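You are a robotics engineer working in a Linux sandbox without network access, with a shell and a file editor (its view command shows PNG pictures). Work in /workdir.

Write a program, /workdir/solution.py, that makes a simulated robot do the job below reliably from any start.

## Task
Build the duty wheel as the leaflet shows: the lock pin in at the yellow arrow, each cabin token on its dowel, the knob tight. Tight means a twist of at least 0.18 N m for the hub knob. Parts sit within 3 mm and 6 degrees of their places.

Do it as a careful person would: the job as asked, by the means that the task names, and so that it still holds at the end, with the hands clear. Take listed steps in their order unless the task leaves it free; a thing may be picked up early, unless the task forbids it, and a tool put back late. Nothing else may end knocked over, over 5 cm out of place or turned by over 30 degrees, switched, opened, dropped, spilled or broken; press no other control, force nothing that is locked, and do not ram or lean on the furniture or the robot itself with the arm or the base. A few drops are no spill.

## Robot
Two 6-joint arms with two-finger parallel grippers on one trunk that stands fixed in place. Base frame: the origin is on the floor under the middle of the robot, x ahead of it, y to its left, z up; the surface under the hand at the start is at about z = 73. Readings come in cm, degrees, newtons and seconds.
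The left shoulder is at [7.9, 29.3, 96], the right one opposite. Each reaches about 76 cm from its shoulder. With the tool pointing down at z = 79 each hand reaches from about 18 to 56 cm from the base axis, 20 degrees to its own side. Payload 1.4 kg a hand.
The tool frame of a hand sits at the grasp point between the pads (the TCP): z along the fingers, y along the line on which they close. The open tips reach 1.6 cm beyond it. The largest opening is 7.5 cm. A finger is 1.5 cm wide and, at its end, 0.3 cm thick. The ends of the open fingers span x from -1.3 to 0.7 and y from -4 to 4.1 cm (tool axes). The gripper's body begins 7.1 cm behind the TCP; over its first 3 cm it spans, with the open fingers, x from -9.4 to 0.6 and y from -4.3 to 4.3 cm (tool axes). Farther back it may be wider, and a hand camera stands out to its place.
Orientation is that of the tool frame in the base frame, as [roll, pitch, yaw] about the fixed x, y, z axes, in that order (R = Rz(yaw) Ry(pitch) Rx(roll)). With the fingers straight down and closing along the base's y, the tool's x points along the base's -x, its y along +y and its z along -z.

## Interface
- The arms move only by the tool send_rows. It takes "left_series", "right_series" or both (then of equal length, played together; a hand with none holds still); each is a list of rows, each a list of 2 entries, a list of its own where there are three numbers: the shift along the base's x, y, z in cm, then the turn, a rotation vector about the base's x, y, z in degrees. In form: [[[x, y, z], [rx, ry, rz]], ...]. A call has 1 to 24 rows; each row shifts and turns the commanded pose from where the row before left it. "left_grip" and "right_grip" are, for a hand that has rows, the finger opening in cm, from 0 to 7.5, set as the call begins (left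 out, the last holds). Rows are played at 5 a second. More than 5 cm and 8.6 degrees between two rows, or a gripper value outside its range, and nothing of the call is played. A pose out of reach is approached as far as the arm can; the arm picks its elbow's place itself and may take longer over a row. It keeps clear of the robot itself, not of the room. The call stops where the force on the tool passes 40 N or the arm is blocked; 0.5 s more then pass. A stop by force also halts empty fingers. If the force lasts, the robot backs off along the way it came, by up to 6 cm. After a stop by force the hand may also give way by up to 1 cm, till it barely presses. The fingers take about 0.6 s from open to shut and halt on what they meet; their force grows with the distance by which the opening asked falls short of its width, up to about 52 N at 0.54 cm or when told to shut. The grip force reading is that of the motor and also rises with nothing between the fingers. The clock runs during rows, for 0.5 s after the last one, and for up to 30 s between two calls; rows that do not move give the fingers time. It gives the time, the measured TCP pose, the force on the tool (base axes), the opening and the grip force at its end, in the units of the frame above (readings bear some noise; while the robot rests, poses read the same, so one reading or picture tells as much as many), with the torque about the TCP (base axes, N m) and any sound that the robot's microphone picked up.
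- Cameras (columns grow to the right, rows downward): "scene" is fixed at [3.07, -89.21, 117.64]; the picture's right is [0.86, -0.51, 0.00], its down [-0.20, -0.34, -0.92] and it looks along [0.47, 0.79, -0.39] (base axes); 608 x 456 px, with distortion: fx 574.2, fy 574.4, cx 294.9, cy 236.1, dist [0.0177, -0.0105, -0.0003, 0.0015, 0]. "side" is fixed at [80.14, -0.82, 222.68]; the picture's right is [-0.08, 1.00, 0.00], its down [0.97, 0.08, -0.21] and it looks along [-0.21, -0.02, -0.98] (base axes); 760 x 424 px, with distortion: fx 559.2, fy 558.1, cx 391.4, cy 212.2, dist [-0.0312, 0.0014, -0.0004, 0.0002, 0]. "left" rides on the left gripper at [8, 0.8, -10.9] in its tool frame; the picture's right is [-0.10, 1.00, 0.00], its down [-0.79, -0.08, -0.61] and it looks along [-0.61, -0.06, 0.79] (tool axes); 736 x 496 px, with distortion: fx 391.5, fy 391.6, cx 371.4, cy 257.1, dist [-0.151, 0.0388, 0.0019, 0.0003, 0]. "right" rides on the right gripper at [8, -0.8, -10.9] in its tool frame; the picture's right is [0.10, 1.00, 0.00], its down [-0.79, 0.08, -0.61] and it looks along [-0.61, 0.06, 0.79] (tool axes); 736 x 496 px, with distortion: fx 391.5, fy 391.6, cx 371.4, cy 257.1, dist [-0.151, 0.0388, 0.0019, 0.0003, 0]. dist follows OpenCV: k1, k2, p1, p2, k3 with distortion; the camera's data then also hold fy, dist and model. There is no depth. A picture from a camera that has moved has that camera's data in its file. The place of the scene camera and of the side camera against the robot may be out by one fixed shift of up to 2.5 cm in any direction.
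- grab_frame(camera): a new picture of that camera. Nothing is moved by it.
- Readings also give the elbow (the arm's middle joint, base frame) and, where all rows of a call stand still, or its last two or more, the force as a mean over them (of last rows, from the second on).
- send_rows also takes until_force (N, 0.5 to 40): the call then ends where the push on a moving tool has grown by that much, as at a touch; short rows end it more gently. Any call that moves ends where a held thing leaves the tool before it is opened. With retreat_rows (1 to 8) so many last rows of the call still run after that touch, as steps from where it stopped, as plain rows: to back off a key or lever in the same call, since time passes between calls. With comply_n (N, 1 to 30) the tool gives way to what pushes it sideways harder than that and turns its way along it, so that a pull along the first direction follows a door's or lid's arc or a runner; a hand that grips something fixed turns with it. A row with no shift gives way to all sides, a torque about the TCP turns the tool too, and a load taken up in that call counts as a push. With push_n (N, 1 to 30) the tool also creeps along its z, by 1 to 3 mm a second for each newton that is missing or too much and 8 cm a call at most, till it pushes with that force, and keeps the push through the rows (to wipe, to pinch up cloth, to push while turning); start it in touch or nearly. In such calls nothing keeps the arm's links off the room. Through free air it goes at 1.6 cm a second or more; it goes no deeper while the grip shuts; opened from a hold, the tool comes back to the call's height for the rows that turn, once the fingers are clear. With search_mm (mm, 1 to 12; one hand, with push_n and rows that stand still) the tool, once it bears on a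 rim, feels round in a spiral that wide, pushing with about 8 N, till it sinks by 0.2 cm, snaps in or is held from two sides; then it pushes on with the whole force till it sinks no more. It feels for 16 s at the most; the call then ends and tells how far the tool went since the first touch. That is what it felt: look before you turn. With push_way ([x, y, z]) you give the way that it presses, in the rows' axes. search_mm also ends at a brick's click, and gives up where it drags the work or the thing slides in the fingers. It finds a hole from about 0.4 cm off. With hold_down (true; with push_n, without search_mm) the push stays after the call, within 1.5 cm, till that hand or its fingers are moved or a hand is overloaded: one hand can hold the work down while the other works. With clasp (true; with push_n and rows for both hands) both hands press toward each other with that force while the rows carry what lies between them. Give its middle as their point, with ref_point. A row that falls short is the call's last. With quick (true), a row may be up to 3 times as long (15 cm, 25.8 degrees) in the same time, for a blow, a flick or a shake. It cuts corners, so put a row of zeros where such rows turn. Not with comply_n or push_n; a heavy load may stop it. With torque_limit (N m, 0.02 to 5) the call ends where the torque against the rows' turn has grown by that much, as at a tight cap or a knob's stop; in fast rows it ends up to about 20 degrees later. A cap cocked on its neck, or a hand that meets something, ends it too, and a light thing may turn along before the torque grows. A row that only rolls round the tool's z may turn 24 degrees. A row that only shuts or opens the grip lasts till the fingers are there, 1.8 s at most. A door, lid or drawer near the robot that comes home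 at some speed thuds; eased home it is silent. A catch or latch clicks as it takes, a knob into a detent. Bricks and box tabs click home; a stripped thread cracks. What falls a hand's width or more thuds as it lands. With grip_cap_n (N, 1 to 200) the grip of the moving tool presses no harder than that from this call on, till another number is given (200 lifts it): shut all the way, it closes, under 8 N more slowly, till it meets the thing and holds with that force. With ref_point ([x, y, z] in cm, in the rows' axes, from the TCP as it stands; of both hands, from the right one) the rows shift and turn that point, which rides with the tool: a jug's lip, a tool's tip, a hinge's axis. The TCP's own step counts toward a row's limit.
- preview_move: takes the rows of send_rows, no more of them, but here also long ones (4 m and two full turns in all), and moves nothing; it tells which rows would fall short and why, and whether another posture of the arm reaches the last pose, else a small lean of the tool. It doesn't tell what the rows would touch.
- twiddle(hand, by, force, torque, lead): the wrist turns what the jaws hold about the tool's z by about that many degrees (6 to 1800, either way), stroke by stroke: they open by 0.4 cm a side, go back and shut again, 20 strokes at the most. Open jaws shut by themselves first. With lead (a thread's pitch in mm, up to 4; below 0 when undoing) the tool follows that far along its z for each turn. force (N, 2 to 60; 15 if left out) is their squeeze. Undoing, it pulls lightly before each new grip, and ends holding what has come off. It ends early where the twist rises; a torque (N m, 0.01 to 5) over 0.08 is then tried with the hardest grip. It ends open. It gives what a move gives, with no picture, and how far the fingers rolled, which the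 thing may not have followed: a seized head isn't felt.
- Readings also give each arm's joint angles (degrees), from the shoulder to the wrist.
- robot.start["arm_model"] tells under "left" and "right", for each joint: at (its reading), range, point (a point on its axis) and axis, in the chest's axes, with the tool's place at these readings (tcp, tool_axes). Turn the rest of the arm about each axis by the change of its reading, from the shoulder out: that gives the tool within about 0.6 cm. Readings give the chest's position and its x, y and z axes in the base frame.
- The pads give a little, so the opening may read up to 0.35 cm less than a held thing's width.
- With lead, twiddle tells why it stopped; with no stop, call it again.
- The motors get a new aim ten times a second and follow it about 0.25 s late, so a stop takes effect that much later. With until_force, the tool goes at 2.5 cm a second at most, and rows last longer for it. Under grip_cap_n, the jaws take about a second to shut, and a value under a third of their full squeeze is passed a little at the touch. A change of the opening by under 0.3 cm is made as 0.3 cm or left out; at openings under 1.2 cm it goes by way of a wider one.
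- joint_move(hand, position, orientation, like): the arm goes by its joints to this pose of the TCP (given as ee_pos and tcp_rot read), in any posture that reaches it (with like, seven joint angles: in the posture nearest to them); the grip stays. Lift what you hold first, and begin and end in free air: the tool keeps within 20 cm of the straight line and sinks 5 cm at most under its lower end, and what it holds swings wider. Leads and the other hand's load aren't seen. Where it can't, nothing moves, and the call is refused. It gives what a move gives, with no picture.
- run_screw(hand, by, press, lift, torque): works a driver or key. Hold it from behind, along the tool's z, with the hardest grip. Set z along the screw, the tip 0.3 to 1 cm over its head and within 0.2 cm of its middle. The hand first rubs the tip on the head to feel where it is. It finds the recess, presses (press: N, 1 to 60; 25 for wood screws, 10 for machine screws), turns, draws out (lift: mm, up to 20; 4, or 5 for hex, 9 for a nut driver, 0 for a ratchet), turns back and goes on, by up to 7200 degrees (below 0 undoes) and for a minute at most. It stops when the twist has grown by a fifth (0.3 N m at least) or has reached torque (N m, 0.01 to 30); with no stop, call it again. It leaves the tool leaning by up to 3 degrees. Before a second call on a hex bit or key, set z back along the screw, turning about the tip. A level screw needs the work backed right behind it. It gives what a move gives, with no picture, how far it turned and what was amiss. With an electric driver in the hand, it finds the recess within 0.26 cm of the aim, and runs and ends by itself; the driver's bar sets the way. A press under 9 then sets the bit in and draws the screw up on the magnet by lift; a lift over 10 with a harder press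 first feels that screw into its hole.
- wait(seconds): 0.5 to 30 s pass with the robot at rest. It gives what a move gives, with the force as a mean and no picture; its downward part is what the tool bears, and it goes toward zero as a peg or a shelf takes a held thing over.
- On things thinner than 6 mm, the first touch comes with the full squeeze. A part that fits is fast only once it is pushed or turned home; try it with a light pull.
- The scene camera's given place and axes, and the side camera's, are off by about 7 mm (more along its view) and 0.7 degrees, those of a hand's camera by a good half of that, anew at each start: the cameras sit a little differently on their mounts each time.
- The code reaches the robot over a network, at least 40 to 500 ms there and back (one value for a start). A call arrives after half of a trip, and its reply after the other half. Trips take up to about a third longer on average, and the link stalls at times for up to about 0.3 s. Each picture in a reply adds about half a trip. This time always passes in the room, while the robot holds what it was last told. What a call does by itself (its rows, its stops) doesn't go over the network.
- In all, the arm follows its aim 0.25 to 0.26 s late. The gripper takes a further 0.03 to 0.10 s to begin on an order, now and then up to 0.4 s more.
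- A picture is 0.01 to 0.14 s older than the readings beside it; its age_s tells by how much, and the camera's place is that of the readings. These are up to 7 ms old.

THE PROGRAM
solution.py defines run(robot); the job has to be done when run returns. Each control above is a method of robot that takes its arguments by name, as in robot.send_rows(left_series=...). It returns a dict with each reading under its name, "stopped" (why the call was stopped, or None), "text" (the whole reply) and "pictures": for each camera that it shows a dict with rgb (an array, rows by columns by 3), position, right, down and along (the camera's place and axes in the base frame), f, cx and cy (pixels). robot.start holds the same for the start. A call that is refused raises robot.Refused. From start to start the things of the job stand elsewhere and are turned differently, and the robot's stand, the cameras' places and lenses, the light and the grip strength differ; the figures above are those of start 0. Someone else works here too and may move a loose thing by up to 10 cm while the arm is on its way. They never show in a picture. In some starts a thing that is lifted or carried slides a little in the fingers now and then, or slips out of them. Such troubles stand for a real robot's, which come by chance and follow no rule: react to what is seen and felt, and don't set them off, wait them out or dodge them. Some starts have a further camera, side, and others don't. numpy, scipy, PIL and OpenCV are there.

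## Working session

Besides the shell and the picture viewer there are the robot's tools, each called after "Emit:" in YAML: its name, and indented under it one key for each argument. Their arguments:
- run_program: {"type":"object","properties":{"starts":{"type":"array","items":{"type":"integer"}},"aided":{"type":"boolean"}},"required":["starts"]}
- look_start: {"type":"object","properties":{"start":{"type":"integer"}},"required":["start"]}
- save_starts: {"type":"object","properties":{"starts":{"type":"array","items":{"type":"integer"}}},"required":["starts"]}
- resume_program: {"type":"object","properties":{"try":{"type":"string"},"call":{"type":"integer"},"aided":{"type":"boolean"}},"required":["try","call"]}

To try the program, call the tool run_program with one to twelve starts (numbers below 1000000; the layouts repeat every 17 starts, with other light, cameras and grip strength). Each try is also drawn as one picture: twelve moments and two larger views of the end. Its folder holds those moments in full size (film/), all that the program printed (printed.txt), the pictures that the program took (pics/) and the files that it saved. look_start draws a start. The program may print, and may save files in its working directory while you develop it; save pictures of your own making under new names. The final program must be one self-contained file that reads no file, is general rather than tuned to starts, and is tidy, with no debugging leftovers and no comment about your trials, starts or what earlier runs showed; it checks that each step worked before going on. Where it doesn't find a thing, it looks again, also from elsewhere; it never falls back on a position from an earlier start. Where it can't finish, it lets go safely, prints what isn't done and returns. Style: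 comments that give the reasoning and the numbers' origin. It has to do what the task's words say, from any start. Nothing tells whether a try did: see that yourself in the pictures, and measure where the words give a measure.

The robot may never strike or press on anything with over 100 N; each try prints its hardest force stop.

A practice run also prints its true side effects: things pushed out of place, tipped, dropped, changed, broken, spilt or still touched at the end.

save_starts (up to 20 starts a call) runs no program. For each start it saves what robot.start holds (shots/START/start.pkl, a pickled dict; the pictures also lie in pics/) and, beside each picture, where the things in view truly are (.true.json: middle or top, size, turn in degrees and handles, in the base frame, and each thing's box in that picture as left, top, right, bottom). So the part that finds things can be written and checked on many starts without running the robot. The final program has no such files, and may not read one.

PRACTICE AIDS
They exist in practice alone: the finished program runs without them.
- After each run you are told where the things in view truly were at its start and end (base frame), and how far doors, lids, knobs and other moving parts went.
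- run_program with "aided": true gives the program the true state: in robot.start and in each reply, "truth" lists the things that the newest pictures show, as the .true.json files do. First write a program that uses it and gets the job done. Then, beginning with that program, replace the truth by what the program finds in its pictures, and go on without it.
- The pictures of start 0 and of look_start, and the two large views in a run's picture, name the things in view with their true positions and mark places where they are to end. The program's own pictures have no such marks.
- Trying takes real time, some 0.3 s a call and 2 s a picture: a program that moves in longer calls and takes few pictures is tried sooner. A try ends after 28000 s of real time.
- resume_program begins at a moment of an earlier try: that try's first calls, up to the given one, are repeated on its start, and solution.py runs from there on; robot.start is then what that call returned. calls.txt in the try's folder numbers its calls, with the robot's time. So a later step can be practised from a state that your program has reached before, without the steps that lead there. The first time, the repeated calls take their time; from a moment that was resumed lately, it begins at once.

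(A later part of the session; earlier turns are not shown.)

```bash
cd /workdir && cat src/20_view.py src/30_things.py
```

```text
# ----------------------------------------------------------------- pictures

# The table in cells of half a centimetre; rows run along y, columns along x.
CELL = 0.5
GRID = np.stack(np.meshgrid(np.arange(10, 100, CELL), np.arange(-75, 75, CELL), [0.0]), -1)[:, :, 0]


class View:
    """A picture with the pose of its camera; the colours are balanced on the table's."""

    def __init__(self, picture, camera):
        self.place, self.axes = camera.place, camera.axes
        self.focal = np.array([picture["f"], picture.get("fy", picture["f"])])
        self.middle = np.array([picture["cx"], picture["cy"]])
        self.dist = np.array(picture.get("dist", [0] * 5), float)
        # The slight blur takes out most of the grain and leaves edges where they are.
        self.rgb = cv2.GaussianBlur(np.float32(picture["rgb"]), (0, 0), 0.7)
        self.hidden = np.zeros(self.rgb.shape[:2], np.float32)
        self.masks = {}

    def within(self, frame):
        """The same view, with the camera's pose given in another frame."""
        other = copy.copy(self)
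        other.place, other.axes = frame.local(self.place), frame.axes.T @ self.axes
        return other

    def project(self, points):
        c = (np.asarray(points, float) - self.place) @ self.axes
        depth = np.maximum(c[..., 2], 1e-3)
        x, y = np.clip(c[..., 0] / depth, -3, 3), np.clip(c[..., 1] / depth, -3, 3)
        r = np.minimum(x * x + y * y, 3)
        k1, k2, p1, p2 = self.dist[:4]
        g = 1 + k1 * r + k2 * r * r
        return np.stack([x * g + 2 * p1 * x * y + p2 * (r + 2 * x * x),
                         y * g + 2 * p2 * x * y + p1 * (r + 2 * y * y)], -1) * self.focal + self.middle

    def on_level(self, pixel, z):
        """Where a pixel's ray meets the level z; None if it does not."""
        lens = np.array([[self.focal[0], 0, self.middle[0]], [0, self.focal[1], self.middle[1]], [0, 0, 1]])
        flat = cv2.undistortPointsIter(np.array([[pixel]], float), lens, self.dist, None, None, (3, 30, 1e-8))
        ray = self.axes @ np.r_[flat.ravel(), 1]
        return self.place + ray * (z - self.place[2]) / ray[2] if ray[2] < -0.05 else None

    def sees(self, points):
        pixels = self.project(points)
        height, width = self.hidden.shape
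        inside = ((pixels > 4) & (pixels < [width - 5, height - 5])).all(-1)
        ahead = (np.asarray(points) - self.place) @ self.axes[:, 2] > 3
        return inside & ahead & (sample(self.hidden, pixels) < 0.5)

    def mask(self, colour):
        if colour not in self.masks:
            self.masks[colour] = np.float32(COLOURS[colour](*self.channels()))
        return self.masks[colour]

    def contrast(self, colour):
        if (colour,) not in self.masks:
            self.masks[(colour,)] = sum(share * channel for share, channel in zip(CONTRAST[colour], self.channels()))
        return self.masks[(colour,)]

    def channels(self):
        """Red over green, blue over green and brightness, as logarithms."""
        if "channels" not in self.masks:
            r, g, b = cv2.split(np.log(self.rgb + 10))
            self.masks["channels"] = (r - g, b - g, (r + g + b) / 3)
        return self.masks["channels"]

    def lightness(self, channel=0):
        """Logarithm of one channel: its steps are the same in light and in shade."""
        if channel not in self.masks:
            self.masks[channel] = np.log(self.rgb[..., channel] + 20)
        return self.masks[channel]

    def plan(self, image, z):
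        """The image as seen from straight above on the level z, and which cells are in view."""
        cells = GRID + z * UP
        return sample(image, self.project(cells)), self.sees(cells)


# The table is scaled to this colour.  The classes are drawn round the clusters that the
# materials then form in View.channels, with room for shade and glare.
TABLE_RGB = np.array([125.0, 100.0, 65.0])
COLOURS = {
    "red": lambda r, b, y: (r > 0.45) & (r + b > 0.27) & (b < 0.05),
    "orange": lambda r, b, y: (b < -0.75) & (r > np.minimum(0.45 - 0.14 * b, 0.66)) & (r < 1) & (y > 3.5),
    "yellow": lambda r, b, y: (b < -0.8) & (r < 0.38) & (r > 0),
    "green": lambda r, b, y: (r < -0.08) & (b < -0.42),
    "blue": lambda r, b, y: (b > 0.15) & (r < 0.1),
    "purple": lambda r, b, y: (b > 0.12) & (r > 0.22),
    "brass": lambda r, b, y: (b < -0.72) & (r > 0.25) & (r < 0.7),
    "black": lambda r, b, y: (r > -0.04) & (r < 0.42) & (b < 0.1) & ((b > -0.4) | (y < 3.6))
                             & (y < 4.12 + 1.5 * np.maximum(b + 0.28, 0)),
    "board": lambda r, b, y: (r < -0.05) & (b > -0.4) & (b < 0) & (y < 4.8),
    "cream": lambda r, b, y: (r > -0.1) & (r < 0.26) & (b > -0.34) & (b < -0.14) & (y > 4.5),
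    "paper": lambda r, b, y: (np.abs(r) < 0.2) & (b > -0.22) & (y > 4.75),
    "table": lambda r, b, y: (r > 0.08) & (r < 0.36) & (b < -0.32) & (b > -0.6) & (y > 4.1),
}
# Mixtures of the same channels that are higher on a part than on table, board or disc, shaded or not.
CONTRAST = {"red": (1, 0.3, 0), "orange": (0.5, -0.7, 0), "yellow": (0, -1, 0), "green": (-0.8, -0.5, 0),
            "blue": (-0.4, 0.9, 0), "purple": (0.4, 0.9, 0), "brass": (0, -0.8, -0.5), "black": (0.5, 0.3, -1)}
# Parts put on earlier that such a mixture does not tell from the part in hand.
LOOKALIKES = {"red": ["pin"], "orange": ["yellow"], "collar": ["yellow", "orange"], "knob": ["red", "purple", "pin"]}


def sample(image, pixels):
    flat = np.float32(pixels).reshape(-1, 2)
    padded = np.resize(flat, (len(flat) // 1024 + 1, 1024, 2))  # remap wants a map of modest sides
    values = cv2.remap(image, padded, None, cv2.INTER_LINEAR, borderMode=cv2.BORDER_REPLICATE)
    return values.reshape((-1,) + image.shape[2:])[:len(flat)].reshape(pixels.shape[:-1] + image.shape[2:])


def find_edges(view, marks, pixels, normals, reach):
    """How far along each normal the key image falls by more than floor, to a fraction of a pixel."""
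    t = np.arange(-reach - 1, reach + 1.01, 0.5)
    profile = sample(marks.key, pixels[:, None] + normals[:, None] * t[:, None])
    fall, t, floor = profile[:, :-4] - profile[:, 4:], t[2:-2], marks.floor
    # A near edge that is clear enough beats a stronger one farther off.
    best = (np.minimum(fall, 4 * floor + 0.2 * fall) * np.exp(-0.5 * (t / reach) ** 2)).argmax(1)
    offset, found = t[best], fall[np.arange(len(best)), best] > floor
    s = np.arange(-2.5, 2.51, 0.5)
    between = s[1:] - 0.25
    for _ in range(2):  # the middle of the colour change, which no threshold biases
        colours = sample(view.rgb, pixels[:, None] + normals[:, None] * (offset[:, None] + s)[..., None])
        change = (np.diff(colours, axis=1) * (colours[:, 8] - colours[:, 2])[:, None]).sum(-1)
        weight = np.maximum(change, 0) ** 2 * np.exp(-0.5 * (between / 1.8) ** 2) + 1e-9
        offset = offset + weight @ between / weight.sum(1)
    return offset, found & (np.abs(offset) < reach + 1)


@dataclass
class Marks:
    """Points on a thing's edges, in its own frame, and the image in which those edges show.

    Seen from the camera, the key image is higher by floor or more on the left of the tangents.
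    """

    points: np.ndarray
    tangents: np.ndarray
    key: np.ndarray
    floor: float
    weight: float = 1.0

    def moved(self, pose):
        return replace(self, points=pose.at(self.points), tangents=self.tangents @ pose.axes.T)

    def without(self, view, pose, hidden):
        shown = sample(hidden, view.project(pose.at(self.points))) < 0.5
        return replace(self, points=self.points[shown], tangents=self.tangents[shown])


def match_edges(view, pose, marks, reach, covered):
    """For each visible mark: its point, the edge found for it, the normal there and a weight."""
    rows = []
    for m in marks:
        world = pose.at(m.points)
        shown = view.sees(world)
        if covered is not None:
            shown &= sample(covered, view.project(world)) < 0.5
        if not shown.any():
            continue
        pixels = view.project(world[shown])
        along = view.project(world[shown] + 0.01 * m.tangents[shown] @ pose.axes.T) - pixels
        normals = along[:, ::-1] * [-1, 1] / (np.linalg.norm(along, axis=1, keepdims=True) + 1e-12)
        offset, found = find_edges(view, m, pixels, normals, reach)
        rows.append(np.c_[m.points[shown], pixels + normals * offset[:, None], normals, found * m.weight])
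    return np.vstack(rows) if rows else np.zeros((0, 8))


def fit(view, guess, marks_for, leeway, reaches, covered=None):
    """Move a model until its marks lie on the picture's edges.

    leeway is how far the guess may be out: three shifts in cm, three turns in degrees.
    Edges are sought within each of the reaches (pixels) in turn.
    """
    pose, swell = Pose(guess.place, guess.axes), 0.0
    # Blur and shade move all edges outward or inward by some 0.3 pixels.  That is fitted as
    # a seventh number, or it would be taken for a change of distance.
    prior = 1 / np.r_[leeway, 0.3] ** 2
    for reach in reaches:
        rows = match_edges(view, pose, marks_for(pose), reach, covered)
        if len(rows) < 6:
            return Pose(guess.place, guess.axes)
        points, targets, normals, weights = rows[:, :3], rows[:, 3:5], rows[:, 5:7], rows[:, 7]
        for _ in range(4):
            world = pose.at(points)
            pixels = view.project(world)
            miss = ((targets - pixels) * normals).sum(1) - swell
            slope = np.stack([((view.project(world + e) - pixels) * normals).sum(1) * 1000
                              for e in np.eye(3) / 1000], 1)
            slope = np.c_[slope, np.radians(np.cross(world - pose.place, slope)), np.ones(len(rows))]
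            # Edges more than half the reach off are most likely another thing's.
            w = weights / (1 + (2 * miss / reach) ** 2) ** 2 / (reach / 4) ** 2
            step = np.linalg.solve(slope.T @ (slope * w[:, None]) + np.diag(prior),
                                   slope.T @ (w * miss) + prior * np.r_[change(pose, guess), -swell])
            pose.place, pose.axes, swell = pose.place + step[:3], turn(step[3:6]) @ pose.axes, swell + step[6]
    good = (weights > 0) & (np.abs(miss) < 1.5)
    pose.count, pose.share = int(good.sum()), float(good.mean())
    pose.rows, pose.miss, pose.swell = rows, miss, swell  # DEV
    return pose


def line(a, b, count):
    a, b = np.array(a, float), np.array(b, float)
    return a + np.outer((np.arange(count) + 0.5) / count, b - a), np.tile((b - a) / norm(b - a), (count, 1))


def circle(radius, z, count, middle=(0, 0)):
    a = np.arange(count) * 2 * np.pi / count
    return (np.c_[middle[0] + radius * np.cos(a), middle[1] + radius * np.sin(a), np.full(count, z)],
            np.c_[-np.sin(a), np.cos(a), np.zeros(count)])


def joined(pieces):
    return np.vstack([p[0] for p in pieces]), np.vstack([p[1] for p in pieces])


def lathe(profile, middle=(0, 0), count=72):
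    """Points on a round thing with this profile of (radius, height)."""
    return np.vstack([circle(radius, z, count, middle)[0] for radius, z in profile])


def outline(view, pose, profile, middle=(0, 0), spacing=4.0):
    """Points and tangents, some pixels apart, on the outline of a convex round thing."""
    points = lathe(profile, middle)
    c = (pose.at(points) - view.place) @ view.axes
    flat = c[:, :2] / np.maximum(c[:, 2:], 0.5) * view.focal
    hull = cv2.convexHull(np.float32(flat), clockwise=True, returnPoints=False).ravel()
    hull = np.r_[hull, hull[0]]
    run = np.r_[0, np.cumsum(np.linalg.norm(np.diff(flat[hull], axis=0), axis=1))]
    at = np.linspace(0, run[-1], int(np.clip(run[-1] / spacing, 16, 160)), endpoint=False)
    piece = np.searchsorted(run, at, side="right") - 1
    start, way = points[hull[piece]], points[hull[piece + 1]] - points[hull[piece]]
    part = (at - run[piece]) / (run[piece + 1] - run[piece])
    return start + way * part[:, None], way / np.linalg.norm(way, axis=1, keepdims=True)


def paint(view, canvas, points):
    """Fill the convex shape of these points into a mask."""
    if ((points - view.place) @ view.axes[:, 2]).max() > 1:
        cv2.fillConvexPoly(canvas, cv2.convexHull(np.int32(view.project(points).round())), 1)
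    return canvas


def grown(mask, pixels):
    return cv2.dilate(mask, cv2.getStructuringElement(cv2.MORPH_ELLIPSE, (2 * pixels + 1,) * 2))


# ------------------------------------------------------------------- things
# All sizes (cm) are measured from hand-camera pictures.  Round parts are given as
# profiles of (radius, height above their foot).

TOKENS = ["blue", "yellow", "red", "green", "purple", "orange"]  # leaflet: clockwise from the arrow
PROFILE = {name: [(2.08, 0), (2.08, 1.47), (2.05, 1.5)] for name in TOKENS}
PROFILE.update(spacer=[(2.5, 0), (2.5, 0.9)], collar=[(1.38, 0), (1.38, 0.8)],
               knob=[(1.7, 0), (1.7, 1.7), (1.2, 2.2)], pin=[(0.9, 2.6), (0.9, 5.2), (0.6, 5.5)],
               disc=[(10, 0), (10, 0.8)])
HEIGHT = {**{name: profile[-1][1] for name, profile in PROFILE.items()}, "disc": 2.4}
COLOUR = {**{name: name for name in TOKENS},
          "spacer": "black", "knob": "black", "collar": "brass", "pin": "red", "disc": "cream"}
HUB = [(1.6, 0.8), (1.6, 2.4)]
DOWEL = [(0.4, 0.8), (0.4, 1.58), (0.3, 1.68)]
SHANK = [(0.45, 0), (0.45, 2.6)]
BORE = 0.54
BOARD_TOP = TABLE + 1.4  # the board is 1.2 thick and stands on pads
# The board's frame has its origin on its top face and y toward the arrow; in the
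# disc's frame y points to the red hole, so the two agree once the disc is locked.
STUD = [(0.5, 0), (0.5, 5.05)]
LOCK = np.array([0, 8.6, 0.0])


def dowel_of(token):
    return rot_z(-30 - 60 * TOKENS.index(token)) @ [0, 6.6, 0]


def board_marks(view, pose, rim_only=False):
    """The board's outline, its five ticks, its arrow and its six holes."""
    eye, key = pose.local(view.place), view.lightness(0)
    marks = []
    for quarter in map(rot_z, range(0, 360, 90)):
        # On a side that faces the camera the outline is the foot, which shadows blur.
        near = (eye @ quarter)[1] > 15
        marks.append(Marks(*line(quarter @ [-14.5, 15, -1.2 * near], quarter @ [14.5, 15, -1.2 * near], 40),
                           key, 0.1, 0.3 if near else 1.0))
    if rim_only:
        return marks
    printed = []
    for sixth in map(rot_z, range(60, 360, 60)):
        printed += [line(sixth @ [0.1, 10.4, 0], sixth @ [0.1, 14.45, 0], 11),
                    line(sixth @ [-0.1, 14.45, 0], sixth @ [-0.1, 10.4, 0], 11),
                    line(sixth @ [0.03, 14.6, 0], sixth @ [-0.03, 14.6, 0], 3),
                    line(sixth @ [-0.03, 10.26, 0], sixth @ [0.03, 10.26, 0], 3)]
    arrow = np.array([[0, 10.42, 0], [1.8, 14.38, 0], [-1.8, 14.38, 0]])
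    for a, b in zip(arrow, np.roll(arrow, -1, 0)):
        printed.append(line(0.9 * a + 0.1 * b, 0.1 * a + 0.9 * b, 12))
    holes = [circle(0.6, 0, 10, (rot_z(a) @ LOCK)[:2]) for a in range(0, 360, 60)]
    return marks + [Marks(*joined(printed), key, 0.1), Marks(*joined(holes), -key, 0.1, 0.3)]


def rim_marks(view):
    """The edge of the disc's cream face."""
    return [Marks(*circle(10, 0.8, 150), view.lightness(2), 0.12)]


def mounted_rim_marks(view, pose):
    """The disc's outline on the board.  Its side may be lit like its face, but is never green."""
    points, tangents = circle(10, 0.8, 150)
    near = points[:, :2] @ pose.local(view.place)[:2] > 100
    return [Marks(points[~near], tangents[~near], view.lightness(2), 0.12),
            Marks(points[near] * [1, 1, 0], tangents[near], view.channels()[0], 0.08)]


def face_marks(view, pose):
    """The red ring and the dowels, which are warmer in colour than the face."""
    warmth = view.lightness(0) - view.lightness(2)
    dowels = joined([outline(view, pose, DOWEL, dowel_of(name)[:2]) for name in TOKENS])
    return [Marks(*circle(1.04, 0.8, 24, LOCK[:2]), warmth, 0.2), Marks(*dowels, warmth, 0.08)]


def hub_marks(view, pose):
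    return [Marks(*outline(view, pose, HUB), view.lightness(0) - view.lightness(2), 0.08)]


def disc_marks(view, pose):
    bore = Marks(*circle(BORE, 2.4, 16), -view.lightness(0), 0.2)
    return rim_marks(view) + face_marks(view, pose) + hub_marks(view, pose) + [bore]


def part_marks(view, pose, name):
    """The outline of a small part, found where its colour ends."""
    points, tangents = outline(view, pose, PROFILE[name], spacing=2.5)
    shown = points[:, 2] < 5.45  # seen aslant, the pin's flat top mirrors what lies behind it
    return [Marks(points[shown], tangents[shown], view.contrast(COLOUR[name]), 0.13)]


def find_board(view):
    """Rough pose of the board, up to quarter turns, as the best fitting dark green square."""
    green, seen = view.plan(view.mask("board"), BOARD_TOP)
    evidence = np.float32((2 * green - 1) * seen)
    steps = np.arange(-24, 24.1, CELL)
    cells = np.stack(np.meshgrid(steps, steps, [0.0]), -1)[:, :, 0]
    best = (0, None)
    for yaw in range(0, 90, 3):
        extent = np.abs(cells @ rot_z(yaw)).max(-1)
        # The middle counts for nothing, because the disc may lie there.
        template = (extent < 15) * (np.linalg.norm(cells, axis=-1) > 10.5) - 1.0 * (extent > 15) * (extent < 17)
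        _, score, _, (column, row) = cv2.minMaxLoc(cv2.filter2D(evidence, -1, np.float32(template),
                                                                borderType=cv2.BORDER_CONSTANT))
        if score > best[0]:
            best = (score, Pose(GRID[row, column] + BOARD_TOP * UP, rot_z(yaw)))
    return best[1] if best[0] * CELL ** 2 > 150 else None  # a whole board scores about 700 cm^2


def fit_board(view, guess, covered=None):
    """Exact pose of the board from a guess that is good to some 2 cm and 5 degrees."""
    rough = fit(view, guess, lambda pose: board_marks(view, pose, True), [2, 2, 1.5, 3, 3, 4], (30, 18, 10), covered)
    return fit(view, rough, lambda pose: board_marks(view, pose), [2, 2, 1.5, 3, 3, 4], (10, 7, 4, 2.5, 2), covered)


def search_board(view, covered=None):
    """Exact pose of the board with no guess; the arrow and ticks tell the four quarter turns apart."""
    for tilt in (0, 4, -4):  # until it is calibrated, a camera may look higher or lower by that much
        frame = Pose(view.place, turn(tilt * view.axes[:, 0])) * Pose(-view.place)
        tilted = view.within(frame)
        rough = find_board(tilted)
        if rough is not None:
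            fits = [fit_board(tilted, Pose(rough.place, rot_z(a) @ rough.axes), covered) for a in range(0, 360, 90)]
            best = max(fits, key=lambda pose: pose.count + 200 * arrow_share(tilted, pose))
            if best.share > 0.8 and best.count > 100:
                return frame * best
    return None


def arrow_share(view, pose):
    inside = pose.at([[x, y, 0] for x in (-0.4, 0, 0.4) for y in (12.2, 13, 13.8)])
    return float((sample(view.mask("yellow"), view.project(inside)) * view.sees(inside)).mean())


def silhouette(view, pose, profile, middle=(0, 0)):
    return paint(view, np.zeros_like(view.hidden), pose.at(lathe(profile, middle, 24)))


def likeness(view, pose, name):
    """From 0 to 1: how well the part's colour fills its outline and stops there."""
    inside = silhouette(view, pose, PROFILE[name])
    band = grown(inside, 5) - grown(inside, 2)
    free, colour = 1 - view.hidden, view.mask(COLOUR[name])
    whole = view.sees(pose.at(lathe(PROFILE[name], count=24))).mean()
    if whole < 0.5 or not (band * free).any():
        return 0.0
    filled = (colour * inside * free).sum() / max((inside * free).sum(), 1)
    spilt = (colour * band * free).sum() / (band * free).sum()
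    return float(min(filled / 0.6, 1) * (1 - 0.6 * spilt) * pose.share * min(whole / 0.8, 1))  # lettering takes up to 40 %


def fit_part(view, guess, name, leeway=1.0, reaches=(8, 5, 3, 2), covered=None):
    """A part that stands upright on a level which the arm knows to 2 mm."""
    pose = fit(view, guess, lambda pose: part_marks(view, pose, name), [leeway, leeway, 0.2, 0.3, 0.3, 1], reaches, covered)
    pose.score = likeness(view, pose, name)
    return pose


def spot_parts(view, name, level=TABLE):
    """All patches that could be this part standing on that level, best first."""
    mask = np.uint8(view.mask(COLOUR[name]) * (1 - view.hidden))
    mask = cv2.morphologyEx(cv2.morphologyEx(mask, cv2.MORPH_OPEN, np.ones((2, 2))), cv2.MORPH_CLOSE, np.ones((5, 5)))
    _, _, stats, middles = cv2.connectedComponentsWithStats(mask)
    height = (PROFILE[name][0][1] + PROFILE[name][-1][1]) / 2
    found = []
    for area, middle in zip(stats[1:, cv2.CC_STAT_AREA], middles[1:]):
        place = view.on_level(middle, level + height) if area > 40 else None
        if place is not None and on_table(place):
            guess = Pose(place - height * UP)
            if 0.3 < area / max(silhouette(view, guess, PROFILE[name]).sum(), 1) < 2.2:
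                found.append(fit_part(view, guess, name))
    return sorted(found, key=lambda pose: -pose.score)


def on_table(place):
    """Within the stretch that the arms can work on."""
    return 14 < place[0] < 88 and abs(place[1]) < 66


def fit_disc(view, guess, leeway=(2, 2, 0.3, 0.5, 0.5, 5), covered=None):
    rough = fit(view, guess, lambda _: rim_marks(view), leeway, (25, 12, 6), covered)
    return fit(view, rough, lambda pose: disc_marks(view, pose), leeway, (8, 5, 3, 2), covered)


def spot_disc(view, level=TABLE):
    """The disc as a cream circle, turned to where its rim shows the red ring."""
    cream, seen = view.plan(view.mask("cream"), level + 0.8)
    steps = np.arange(-13, 13.1, CELL)
    radius = np.hypot(*np.meshgrid(steps, steps))
    template = np.float32(1.0 * (radius < 10) - 1.0 * (radius > 10) * (radius < 13))
    match = cv2.filter2D(np.float32((2 * cream - 1) * seen), -1, template, borderType=cv2.BORDER_CONSTANT)
    _, score, _, (column, row) = cv2.minMaxLoc(match)
    if score * CELL ** 2 < 230:  # a whole disc scores about 500 cm^2
        return None
    rough = fit(view, Pose(GRID[row, column] + level * UP), lambda _: rim_marks(view),
                [2, 2, 0.3, 0.5, 0.5, 1], (20, 10, 5, 3))
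    ring = circle(0.82, 0.8, 16, LOCK[:2])[0]
    yaws = np.arange(0, 360, 1.5)
    redness = [sample(view.mask("red"), view.project(rough.at(ring @ rot_z(a).T))).mean() for a in yaws]
    if max(redness) < 0.3:
        return None
    pose = fit_disc(view, Pose(rough.place, rough.axes @ rot_z(yaws[np.argmax(redness)])))
    pose.score = pose.share
    return pose
```

```bash
cd /workdir && cat src/40_hand.py src/50_calibrate.py src/60_plan.py
```

```text
# --------------------------------------------------------------------- hand

# A finger's outline as the hand camera sees it, in tool axes with y from the pad's face.
FINGER = np.array([[0.49, 1.81, -3.59], [0.48, 0.76, -1.04], [0.46, 0.28, 1.7],
                   [0.46, 0.02, 1.76], [-0.9, -0.03, 1.45], [-4.06, 0.13, -2.15]])
TIP = np.array([0.0, 0.0, 1.6])
OPEN = 7.5
# How far (degrees) the command has to lead each joint to move it up or down its range.
# These are first values; each hand goes on to learn its own.
FRICTION = {1: np.array([0.35, 1.3, 0.95, 1.3, 1.0, 0.85]), -1: np.array([0.35, 2.0, 1.05, 1.3, 1.0, 0.85])}
RUN_UP = np.array([0.6, 0.9, 0.9, 0.9, 0.9, 0.9])  # degrees that take up a joint's backlash, with a margin


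def lens_mount(side):
    """The pose of a hand camera in its tool frame, as drawn."""
    s = 1 if side == "left" else -1
    u, _, vt = np.linalg.svd([[-0.0977 * s, -0.787, -0.6091], [0.9952, -0.0772 * s, -0.06 * s], [0, -0.6121, 0.7908]])
    return Pose([8, 0.8 * s, -10.9], u @ vt)


def finger_marks(view, opening):
    pieces = []
    for s in (1, -1):
        corners = (FINGER + [0, opening / 2, 0]) * [1, s, 1]
        for k, count in ((0, 8), (1, 8), (3, 5), (4, 8)):
            a, b = corners[k:k + 2][::s]
            pieces.append(line(0.88 * a + 0.12 * b, 0.12 * a + 0.88 * b, count))
    return [Marks(*joined(pieces), -view.lightness(0), 0.12)]


class Hand:
    """One arm: its true pose from readings and calibration, and moves that allow for its friction."""

    def __init__(self, robot, side):
        self.robot, self.side = robot, side
        self.offsets = np.zeros(6)  # true joint angles less the read ones and the sag
        self.shoulder = true_shoulder(side, self.offsets)
        self.lens = self.mount = lens_mount(side)  # the camera in the tool frame, with and without its calibrated turn
        self.gain = None
        self.lead = {way: values.copy() for way, values in FRICTION.items()}
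        self.ways, self.goal = np.ones(6), None
        self.note(robot.start)
        self.command, self.astray = self.as_read(self.q), False

    def note(self, reply):
        """Take in a reply's readings.  The pose is given in finer steps than the angles, so both are used."""
        a, s = reply[self.side + "_joint angles"], 1 if self.side == "right" else -1
        q = np.array([s * a[0], a[1], a[3], a[4], s * (90 - a[5]), -s * a[6]], float)
        given = Pose(reply[self.side + "_ee_pos"],
                     Rotation.from_euler("xyz", reply[self.side + "_tcp_rot"], degrees=True).as_matrix())
        tool = forward(SHOULDER[self.side], q)
        jacobian = np.transpose([change(tool, forward(SHOULDER[self.side], q + step)) * 100 for step in np.eye(6) / 100])
        weight = np.array([4.0, 4, 4, 1, 1, 1])
        slope, miss = np.vstack([jacobian * weight[:, None], np.eye(6)]), np.r_[change(tool, given) * weight, np.zeros(6)]
        self.read = q + np.linalg.lstsq(slope, miss, rcond=None)[0]
        self.opening = reply[self.side + "_grip_width"]
        self.reply = reply

    def true(self, read):
        return read + self.offsets + sag(read)

    def as_read(self, q):
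        """The tool's pose as the robot reads it and takes it as a command, at these true angles."""
        return forward(SHOULDER[self.side], q - self.offsets - sag(q - self.offsets))

    @property
    def q(self):
        return self.true(self.read)

    @property
    def pose(self):
        return forward(self.shoulder, self.q)

    def bearing(self, place):
        return heading(np.asarray(place) - self.shoulder)

    def distance(self, place):
        return norm((np.asarray(place) - self.shoulder)[:2])

    def joints_for(self, point, place, axes):
        """True joint angles that bring a point of the tool to a place; None if out of range."""
        q = inverse(self.shoulder, place - axes @ point, axes)
        return q if q is not None and (q > Q_LOW).all() and (q < Q_HIGH).all() else None

    # ---- seeing

    def look(self):
        return self.view_of(self.robot.grab_frame(camera=self.side)["pictures"][self.side], self.read)

    def view_of(self, picture, read):
        tool = forward(self.shoulder, self.true(read))
        view = View(picture, tool * self.lens)
        hidden = np.zeros_like(view.hidden)
        corners = np.vstack([FINGER[::-1], [[0.4, 2.6, -4.8], [0.4, 2.7, -6.5], [0.4, -0.1, -6.5], [-8, 0, -6.5]]])
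        for s in (1, -1):
            finger = tool.at((corners + [0, self.opening / 2, 0]) * [1, s, 1])
            for convex in ([1, 2, 3, 4], [0, 1, 4, 5, 8], [0, 5, 6, 7, 8, 9]):
                paint(view, hidden, finger[convex])
        hidden[int(view.project(tool.at([0.4, 0, -5.6]))[1]):] = 1  # the gripper's body
        view.hidden = grown(hidden, 4)
        if self.gain is None:
            self.gain = table_gain(view)
        view.rgb *= self.gain
        view.picture, view.read, view.tool = picture, read, tool
        view.gain = self.gain  # DEV
        return view

    def find_lens(self, pictures):
        """The camera sits some millimetres off its drawn place; the open fingers show by how much."""
        drawn, shifts = lens_mount(self.side), []
        for picture in pictures:
            view = View(picture, drawn)
            pose = fit(view, Pose([0, 0, 0]), lambda _: finger_marks(view, OPEN),
                       [0.5] * 3 + [1e-3] * 3, (25, 14, 8, 4, 3))
            shifts.append((pose.share, pose.place))
        shifts.sort(key=lambda entry: -entry[0])
        shift = np.median([shift for _, shift in shifts[:max(3, len(shifts) // 2)]], axis=0)
        self.lens = self.mount = Pose(drawn.place - shift, drawn.axes)

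    # ---- moving

    def send(self, commands, opening=None, **options):
        """Play true joint angles as rows, one a row, with more in between where a row would be too long."""
        rows = []
        for q in commands:
            goal = self.as_read(q)
            way = change(self.command, goal)
            for left in range(int(max(norm(way[:3]) / 4.9, norm(way[3:]) / 8.4)) + 1, 0, -1):
                # Rows are rounded here, so that the command kept here stays that of the robot.
                way = change(self.command, goal) / left
                shift, spin = way[:3].round(2), way[3:].round(1)
                rows.append([shift.tolist(), spin.tolist()])
                self.command = Pose(self.command.place + shift, turn(spin) @ self.command.axes)
        if opening is not None:
            options[self.side + "_grip"] = float(np.clip(opening, 0, OPEN))
        for first in range(0, len(rows), 24):
            self.note(self.robot.send_rows(**{self.side + "_series": rows[first:first + 24]}, **options))
            if self.reply["stopped"] or "out of reach" in self.reply["text"]:
                self.command, self.astray = self.as_read(self.q), True
                raise Trouble(f"the {self.side} arm was stopped: {self.reply['stopped'] or 'out of reach'}")

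    @property
    def rest(self):
        """The command in the middle of each joint's dead band, where nothing drives it."""
        return self.q + (FRICTION[1] - FRICTION[-1]) / 2

    def leads(self, ways):
        return np.where(ways > 0, self.lead[1], -self.lead[-1])

    def follow(self, path, opening=None, **options):
        """Follow true joint angles, each joint led by as much as its friction holds it back."""
        path = np.array(path)
        ways = np.zeros_like(path)
        for joint in range(6):
            # A joint is only driven while it has 0.15 degrees or more to go in one direction.
            steps = np.diff(np.r_[self.q[joint], path[:, joint]])
            row = 0
            for way, run in itertools.groupby(np.sign(steps)):
                count = len(list(run))
                ways[row:row + count, joint] = way * (abs(steps[row:row + count].sum()) > 0.15)
                row += count
        slack = self.rest - self.q
        leads = np.where(ways != 0, self.leads(ways), slack)
        self.send([self.rest + 0.8 * (leads[0] - slack), *(path + leads), path[-1] + leads[-1]], opening, **options)

    def glide(self, q, opening=None):
        """Go straight through joint space, slowing at both ends."""
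        self.follow(joint_path(self.q, q), opening)

    def reach(self, point, place, axes):
        """Joints for a pose near one that was planned; where the arm falls short, the hand is pitched to make up for it."""
        forward_pitch = rot_z(self.bearing(place)) @ [0, -1, 0]
        for more in np.arange(0, 12, 0.25):
            pitched = turn(more * forward_pitch) @ axes
            q = inverse(self.shoulder, place - pitched @ point, pitched)
            if q is not None and q[2] > Q_LOW[2] - 5:
                return q
        raise Trouble("a place is out of reach")

    def slide(self, point, place, axes=None, step=1.5, spin_step=7.5, **options):
        """Take a point of the tool along a straight line, by step (cm) and spin_step (degrees) a row at most."""
        start = self.pose
        spin = np.zeros(3) if axes is None else turn_of(axes @ start.axes.T)
        way = place - start.at(point)
        self.follow([self.reach(point, start.at(point) + way * part, turn(spin * part) @ start.axes)
                     for part in eased(max(norm(way) / step, norm(spin) / spin_step))], **options)

    def twist(self, point, place, axes, by, shift=0.0, step=7.5):
        """From this pose, turn about the vertical through a point of the tool, shifting evenly on the way."""
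        self.follow([self.reach(point, place + shift * part, rot_z(by * part) @ axes)
                     for part in eased(abs(by) / step)])

    def lower(self, point, place, axes, rise, sink=0.0):
        """Bring a point of the tool down to a place from so high above it, and on by sink.

        Friction leaves a joint anywhere in a band of 1 to 3 degrees, but the same run-up
        leaves the fingertips at the same spot to half a millimetre.  So every joint gets one.
        """
        end = self.reach(point, place, axes)
        # A nearly straight elbow only lands true if it is still opening, so that arm comes in aslant.
        slant = UP - rot_z(end[0]) @ [0.35, 0, 0] * (end[2] < 46)

        def joints(height):
            return self.reach(point, place + height * (slant if height > 0 else UP), axes)

        # Joints that the way down hardly turns keep their direction from the last time.
        # They are set back, and catch up in its first 1.2 cm.
        last = end - joints(1.5)
        ways = self.ways = np.where(np.abs(last) > 0.15, np.sign(last), self.ways)
        setback = -ways * np.maximum(RUN_UP - ways * last, 0)
        top = joints(rise) + setback
        there, ahead = self.leads(top - self.q), self.leads(ways)
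        rows = [q + there for q in joint_path(self.q, top)]
        rows += [top + there + share * (ahead - there) for share in (0, 0.4, 0.7, 0.9)]
        rows += [joints(rise - way) + setback * max(1 - way / 1.2, 0) + ahead
                 for way in (rise + sink) * eased((rise + sink) / 0.7)]
        self.send(rows + rows[-1:])
        self.goal = end, point, place

    def learn(self):
        """Add what each joint fell short in the last lower(), if that ended in free air, to its lead."""
        end, point, place = self.goal
        # Half of a small miss is chance; a large one comes from the new posture or load.
        share = np.interp(norm(place - self.pose.at(point)), [0.1, 0.3], [0.55, 0.9])
        for way in (1, -1):
            lead = self.lead[way] + (self.ways == way) * way * share * (end - self.q)
            self.lead[way] = np.clip(lead, FRICTION[way] - 1.3, FRICTION[way] + 1.3)

    def rehearse(self, point, place, axes):
        """Come down as if to this place, but stop 0.7 cm over it and learn from that."""
        self.lower(point, place + 0.7 * UP, axes, 1.8)
        self.learn()

    def settle(self, point, place, axes, rise):
        """Come down round something with open fingers, until the readings are within 3.5 mm of the place."""
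        self.rehearse(point, place + (rise - 2.5) * UP, axes)
        for _ in range(4):
            self.lower(point, place, axes, rise)
            if norm(place - self.pose.at(point)) < 0.35:
                return
            self.learn()
        raise Trouble(f"the {self.side} hand does not get to its place")

    def grip(self, opening, rows=4, **options):
        """Open or shut the fingers with the arm at rest."""
        self.send([self.rest] * rows, opening, **options)

    def shut(self, width, force):
        """Close the fingers with so many newtons; True if they then bear on something of this width."""
        self.grip(0, 4, grip_cap_n=force)
        for _ in range(3):  # now and then they start late
            if self.opening > width + 0.05:
                self.grip(None, 2)
        trace("grip", self.opening, self.reply[self.side + "_grasp_force"])
        return -0.45 < self.opening - width < 0.2  # the pads give up to 0.35 cm

    def regain(self):
        """After a stop the robot's command is only roughly known; a move to a given pose sets it anew."""
        goal = self.as_read(self.rest)
        place, angles = goal.place.round(2), Rotation.from_matrix(goal.axes).as_euler("xyz", degrees=True).round(1)
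        self.note(self.robot.joint_move(hand=self.side, position=place.tolist(), orientation=angles.tolist(),
                                        like=list(self.reply[self.side + "_joint angles"])))
        self.command = Pose(place, Rotation.from_euler("xyz", angles, degrees=True).as_matrix())
        self.lead = {way: values.copy() for way, values in FRICTION.items()}
        self.astray = False


def eased(rows):
    """Shares of a way, row by row: as fast as if it took so many rows, but gentle at both ends."""
    count = int(np.ceil(rows)) + 2
    speed = np.minimum(np.minimum(np.arange(count) + 1, np.arange(count)[::-1] + 0.5) / 2, 1)
    return np.cumsum(speed) / speed.sum()


def joint_path(a, b):
    stops = [forward(0, a + (b - a) * part) for part in np.linspace(0, 1, 6)]
    rows = 5 * max(max(norm(way[:3]) / 4, norm(way[3:]) / 7.5) for way in map(change, stops, stops[1:]))
    return [a + (b - a) * part for part in eased(rows)]


def table_gain(view):
    """Factors that bring the table, the commonest tan colour in front of the robot, to TABLE_RGB."""
    colours, seen = view.plan(view.rgb, TABLE)
    colours = colours[seen & (np.abs(GRID[..., 1]) < 50) & (GRID[..., 0] > 20) & (GRID[..., 0] < 75)]
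    r, g, b = colours.T
    tan = colours[(r > 1.05 * g) & (r < 1.5 * g) & (r > 1.3 * b)]
    return np.float32(TABLE_RGB / np.median(tan, axis=0)) if len(tan) else np.ones(3, np.float32)


# -------------------------------------------------------------- calibration

PARK = {"left": np.array([10.0, 0, 100, 70, 0, 0]), "right": np.array([-15.0, 0, 100, 70, 0, 0])}
# Views of the board that spread over reach, height and wrist angle: distance, yaw, pitch.
BOARD_VIEWS = [(36, 0, 10), (31, 50, 0), (26, 0, -5), (31, -50, 0), (26, -20, 28), (36, 15, 35)]


def viewpoint(hand, target, distance, yaw=0.0, pitch=0.0):
    """Joints that show a target in the picture's upper half, clear of the fingers.

    yaw counts from the target's bearing.  Both angles give way until the pose is in reach.
    """
    sight = hand.lens.place + distance * (rot_y(-18) @ UP)
    choices = sorted(itertools.product(range(0, 61, 10), range(-30, 51, 5)), key=lambda c: c[0] + 1.5 * abs(c[1]))
    for less, more in choices:
        axes = tool_axes(hand.bearing(target) + np.sign(yaw) * max(abs(yaw) - less, 0), pitch + more)
        q = hand.joints_for(sight, np.asarray(target, float), axes)
        # The fingertips stay 4 cm above the stud, and the camera in front of the robot's deck.
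        if q is not None and pitch + more < 52:
            tool = forward(hand.shoulder, q)
            if tool.at(TIP)[2] > 83.5 and tool.at(hand.lens.place)[0] > 19:
                return q
    return None


def calibrate(hands, sightings):
    """Find each joint's offset and each camera's turn on its mount; returns the board's pose.

    A sighting is a hand, its readings and the board's pose in its camera's frame.  The board is
    level and of known height, and all sightings of both hands have to agree on where it is.
    """
    hand, read, seen = sightings[0]
    first = forward(hand.shoulder, hand.true(read)) * hand.lens * seen
    # For each arm: six joint offsets, the camera's turn about the fingers and a small rest shift.
    usual = np.array([1.5, 1.5, 2, 3, 3, 3] + [0.5] * 3 + [0.15] * 3)

    def adopt(x):
        for hand, own in zip(hands, x[3:].reshape(len(hands), -1)):
            hand.offsets, hand.shoulder = own[:6], true_shoulder(hand.side, own[:6]) + own[9:]
            hand.lens = Pose([0, 0, 0], turn(own[6:9])) * hand.mount
        return Pose([*(first.place[:2] + x[:2]), BOARD_TOP], rot_z(first.yaw + x[2]))

    def misses(x):
        board = adopt(x)
        rows = [change(forward(hand.shoulder, hand.true(read)), board * (hand.lens * seen).inverse())
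                for hand, read, seen in sightings]
        # A sighting is good to 1 mm and 0.2 degrees.
        return np.r_[np.ravel(rows / np.repeat([0.1, 0.2], 3)), np.ravel(x[3:].reshape(len(hands), -1) / usual)]

    rough = least_squares(misses, np.zeros(3 + len(usual) * len(hands)))
    solved = least_squares(misses, rough.x, loss="soft_l1")
    trace("calibration", [sum(s[0] is h for s in sightings) for h in hands], (solved.fun[:6 * len(sightings)].reshape(-1, 6) * np.repeat([0.1, 0.2], 3)).std(0), solved.x[3:9], solved.x[15:21])
    return adopt(solved.x)


def fixed_view(picture):
    """The view of a camera that stands in the room; good to some centimetres only."""
    u, _, vt = np.linalg.svd(np.c_[picture["right"], picture["down"], picture["along"]])
    view = View(picture, Pose(picture["position"], u @ vt))
    view.rgb *= table_gain(view)
    return view


# ----------------------------------------------------------------- planning

class Solid:
    """An upright prism over a convex outline: something that the hand has to keep clear of."""

    def __init__(self, corners, top, taper=0.0):
        hull = cv2.convexHull(np.float32(corners)[:, :2].copy())[:, 0].astype(float)
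        sides = np.roll(hull, -1, 0) - hull
        self.normals = sides[:, ::-1] * [1, -1] / np.linalg.norm(sides, axis=1, keepdims=True)
        self.distances = (self.normals * hull).sum(1)
        self.top, self.taper = top, taper

    def gap(self, points):
        beside = (points[:, :2] @ self.normals.T - self.distances).max(1) + self.taper * (points[:, 2] - TABLE)
        return float(np.maximum(beside, points[:, 2] - self.top).min())


def round_solid(pose, profile):
    return Solid(pose.at(lathe(profile, count=12)), pose.place[2] + profile[-1][1])


def slab(near, far, top):
    return Solid([[near, -99], [far, -99], [far, 99], [near, 99]], top)


# The deck that the arms stand on, and the arms' bases.
BODY = [slab(-20, 16.3, 84.8), slab(-20, 12.5, 100)]
# The robot itself keeps this box round the gripper out of this slab, as preview_move shows.
SHELL, DECK = np.array(list(itertools.product((-9.4, -4.4, 0.6), (-6, 0, 6), (-5, -12)))), slab(-20, 17.2, 86.8)


@functools.lru_cache(maxsize=64)
def hand_points(opening):
    """Points on fingers, gripper body and camera, in tool axes."""
    points = []
    for z in (1.7, 1.0, 0.3, -0.4, -1.1, -2.2, -3.6, -5.0, -6.5):
        thick = np.interp(-z, [-1.7, 1.04, 3.59, 4.8], [0.3, 0.8, 1.8, 2.6])
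        back = np.interp(-z, [-1.7, -1.45, 2.15, 6.5], [-0.2, -0.9, -4.1, -8])
        for x, y in ((0.5, 0), (0.5, thick), (0.25 + back / 2, 0), (0.25 + back / 2, thick), (back, 0), (back, 0.4)):
            points += [(x, s * (y + opening / 2), z) for s in (1, -1)]
    points += itertools.product((-9.4, -4.4, 0.6), (-5, -2.5, 0, 2.5, 5), (-7.1, -12))
    camera = [(2, -9.6), (4, -10.5), (6.3, -10.5), (8, -10.5), (9.7, -9.5), (11.1, -11.4), (7.7, -14)]
    return np.array(points + [(x, y, z) for x, z in camera for y in (-2.9, -1, 1, 2.9)], float)


class Grasp:
    """How a part stands in a hand that is pitched forward, and so has to be pitched to set it down."""

    # Width between the pads, opening to pass over it, and the fingertips' height over the part's foot.
    # The tips go as low as a thin part needs; on the pin they stay above the top of its holder.
    SIZES = {**{name: (4.2, 5.8, 0.35) for name in TOKENS},
             "spacer": (5.0, 6.6, 0.15), "collar": (2.8, 4.4, 0.15), "knob": (3.4, 5.0, 0.45),
             "disc": (3.2, 5.0, 1.15), "pin": (1.8, 3.6, 3.8)}

    def __init__(self, hand, name, pitch):
        self.hand, self.name, self.pitch = hand, name, pitch
        self.width, self.opening, self.height = self.SIZES[name]
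        if pitch > 50 and name == "pin":  # the camera then hangs below the fingertips
            self.height += 0.6
        up = self.axes(0).T @ UP
        # The part's axis crosses the middle of the pad's end; the more the hand is pitched, the
        # nearer that has to be to the corner which then hangs lowest.
        through = TIP + [-0.2 + 0.012 * min(pitch, 47), 0, 0]
        self.foot = through - up * (((through - FINGER) @ up).max() + self.height)
        self.held = None  # the part's pose in the tool frame, while it is in the fingers
        self.measured = False  # whether that pose has been seen since the fingers shut
        self.origin = None  # where and at what yaw it was picked up

    def axes(self, yaw):
        return tool_axes(yaw, self.pitch)

    @property
    def rise(self):
        """Height from which the open fingers come down, clear of the part's top while they still sway."""
        return max(HEIGHT[self.name] - self.height + 1.3, 2.5)

    def stance(self, place, yaw, solids, opening, rise):
        """Cost of holding the part at this place with the hand at this yaw; infinite if it cannot."""
        axes = self.axes(yaw)
        low = self.hand.joints_for(self.foot, place, axes)
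        if low is None or self.hand.joints_for(self.foot, place + rise * UP, axes) is None:
            return np.inf
        points = (hand_points(opening) - self.foot) @ axes.T + place
        # What is behind the fingers gets 0.7 cm more room, for it sways more and is not seen.
        points[:, 2] -= 0.7 * (hand_points(opening)[:, 2] < -4)
        room = min(solid.gap(points) for solid in solids)
        if room < 0.05 or points[:, 2].min() < TABLE - 0.3:
            return np.inf
        if DECK.gap(self.hand.as_read(low).at(SHELL)) < 0:
            return np.inf
        near_limit = np.maximum(8 - np.minimum(low - Q_LOW, Q_HIGH - low), 0).sum()
        stretch = max(62 - low[2], 0) / 20  # a straight arm aims worse
        aside = wrap(yaw - self.hand.bearing(place)) / 70
        return aside ** 2 + 3 * max(1 - room, 0) ** 2 + 0.04 * near_limit + stretch ** 2

    def stances(self, place, solids, opening, rise):
        """Cost and yaw of all stances that serve, cheapest first."""
        yaws = self.hand.bearing(place) + np.r_[-100:101:10, -15:16:10]
        costs = [self.stance(place, yaw, solids, opening, rise) for yaw in yaws]
        return sorted((cost, yaw) for cost, yaw in zip(costs, yaws) if cost < np.inf)


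# Leaning back gets the camera clear of the deck; leaning forward adds reach, until it would touch the table.
PITCHES = (-30, -15, 0, 8, 15, 20, 25, 30, 35, 40, 44, 47, 50, 54, 57, 60, 63)
```

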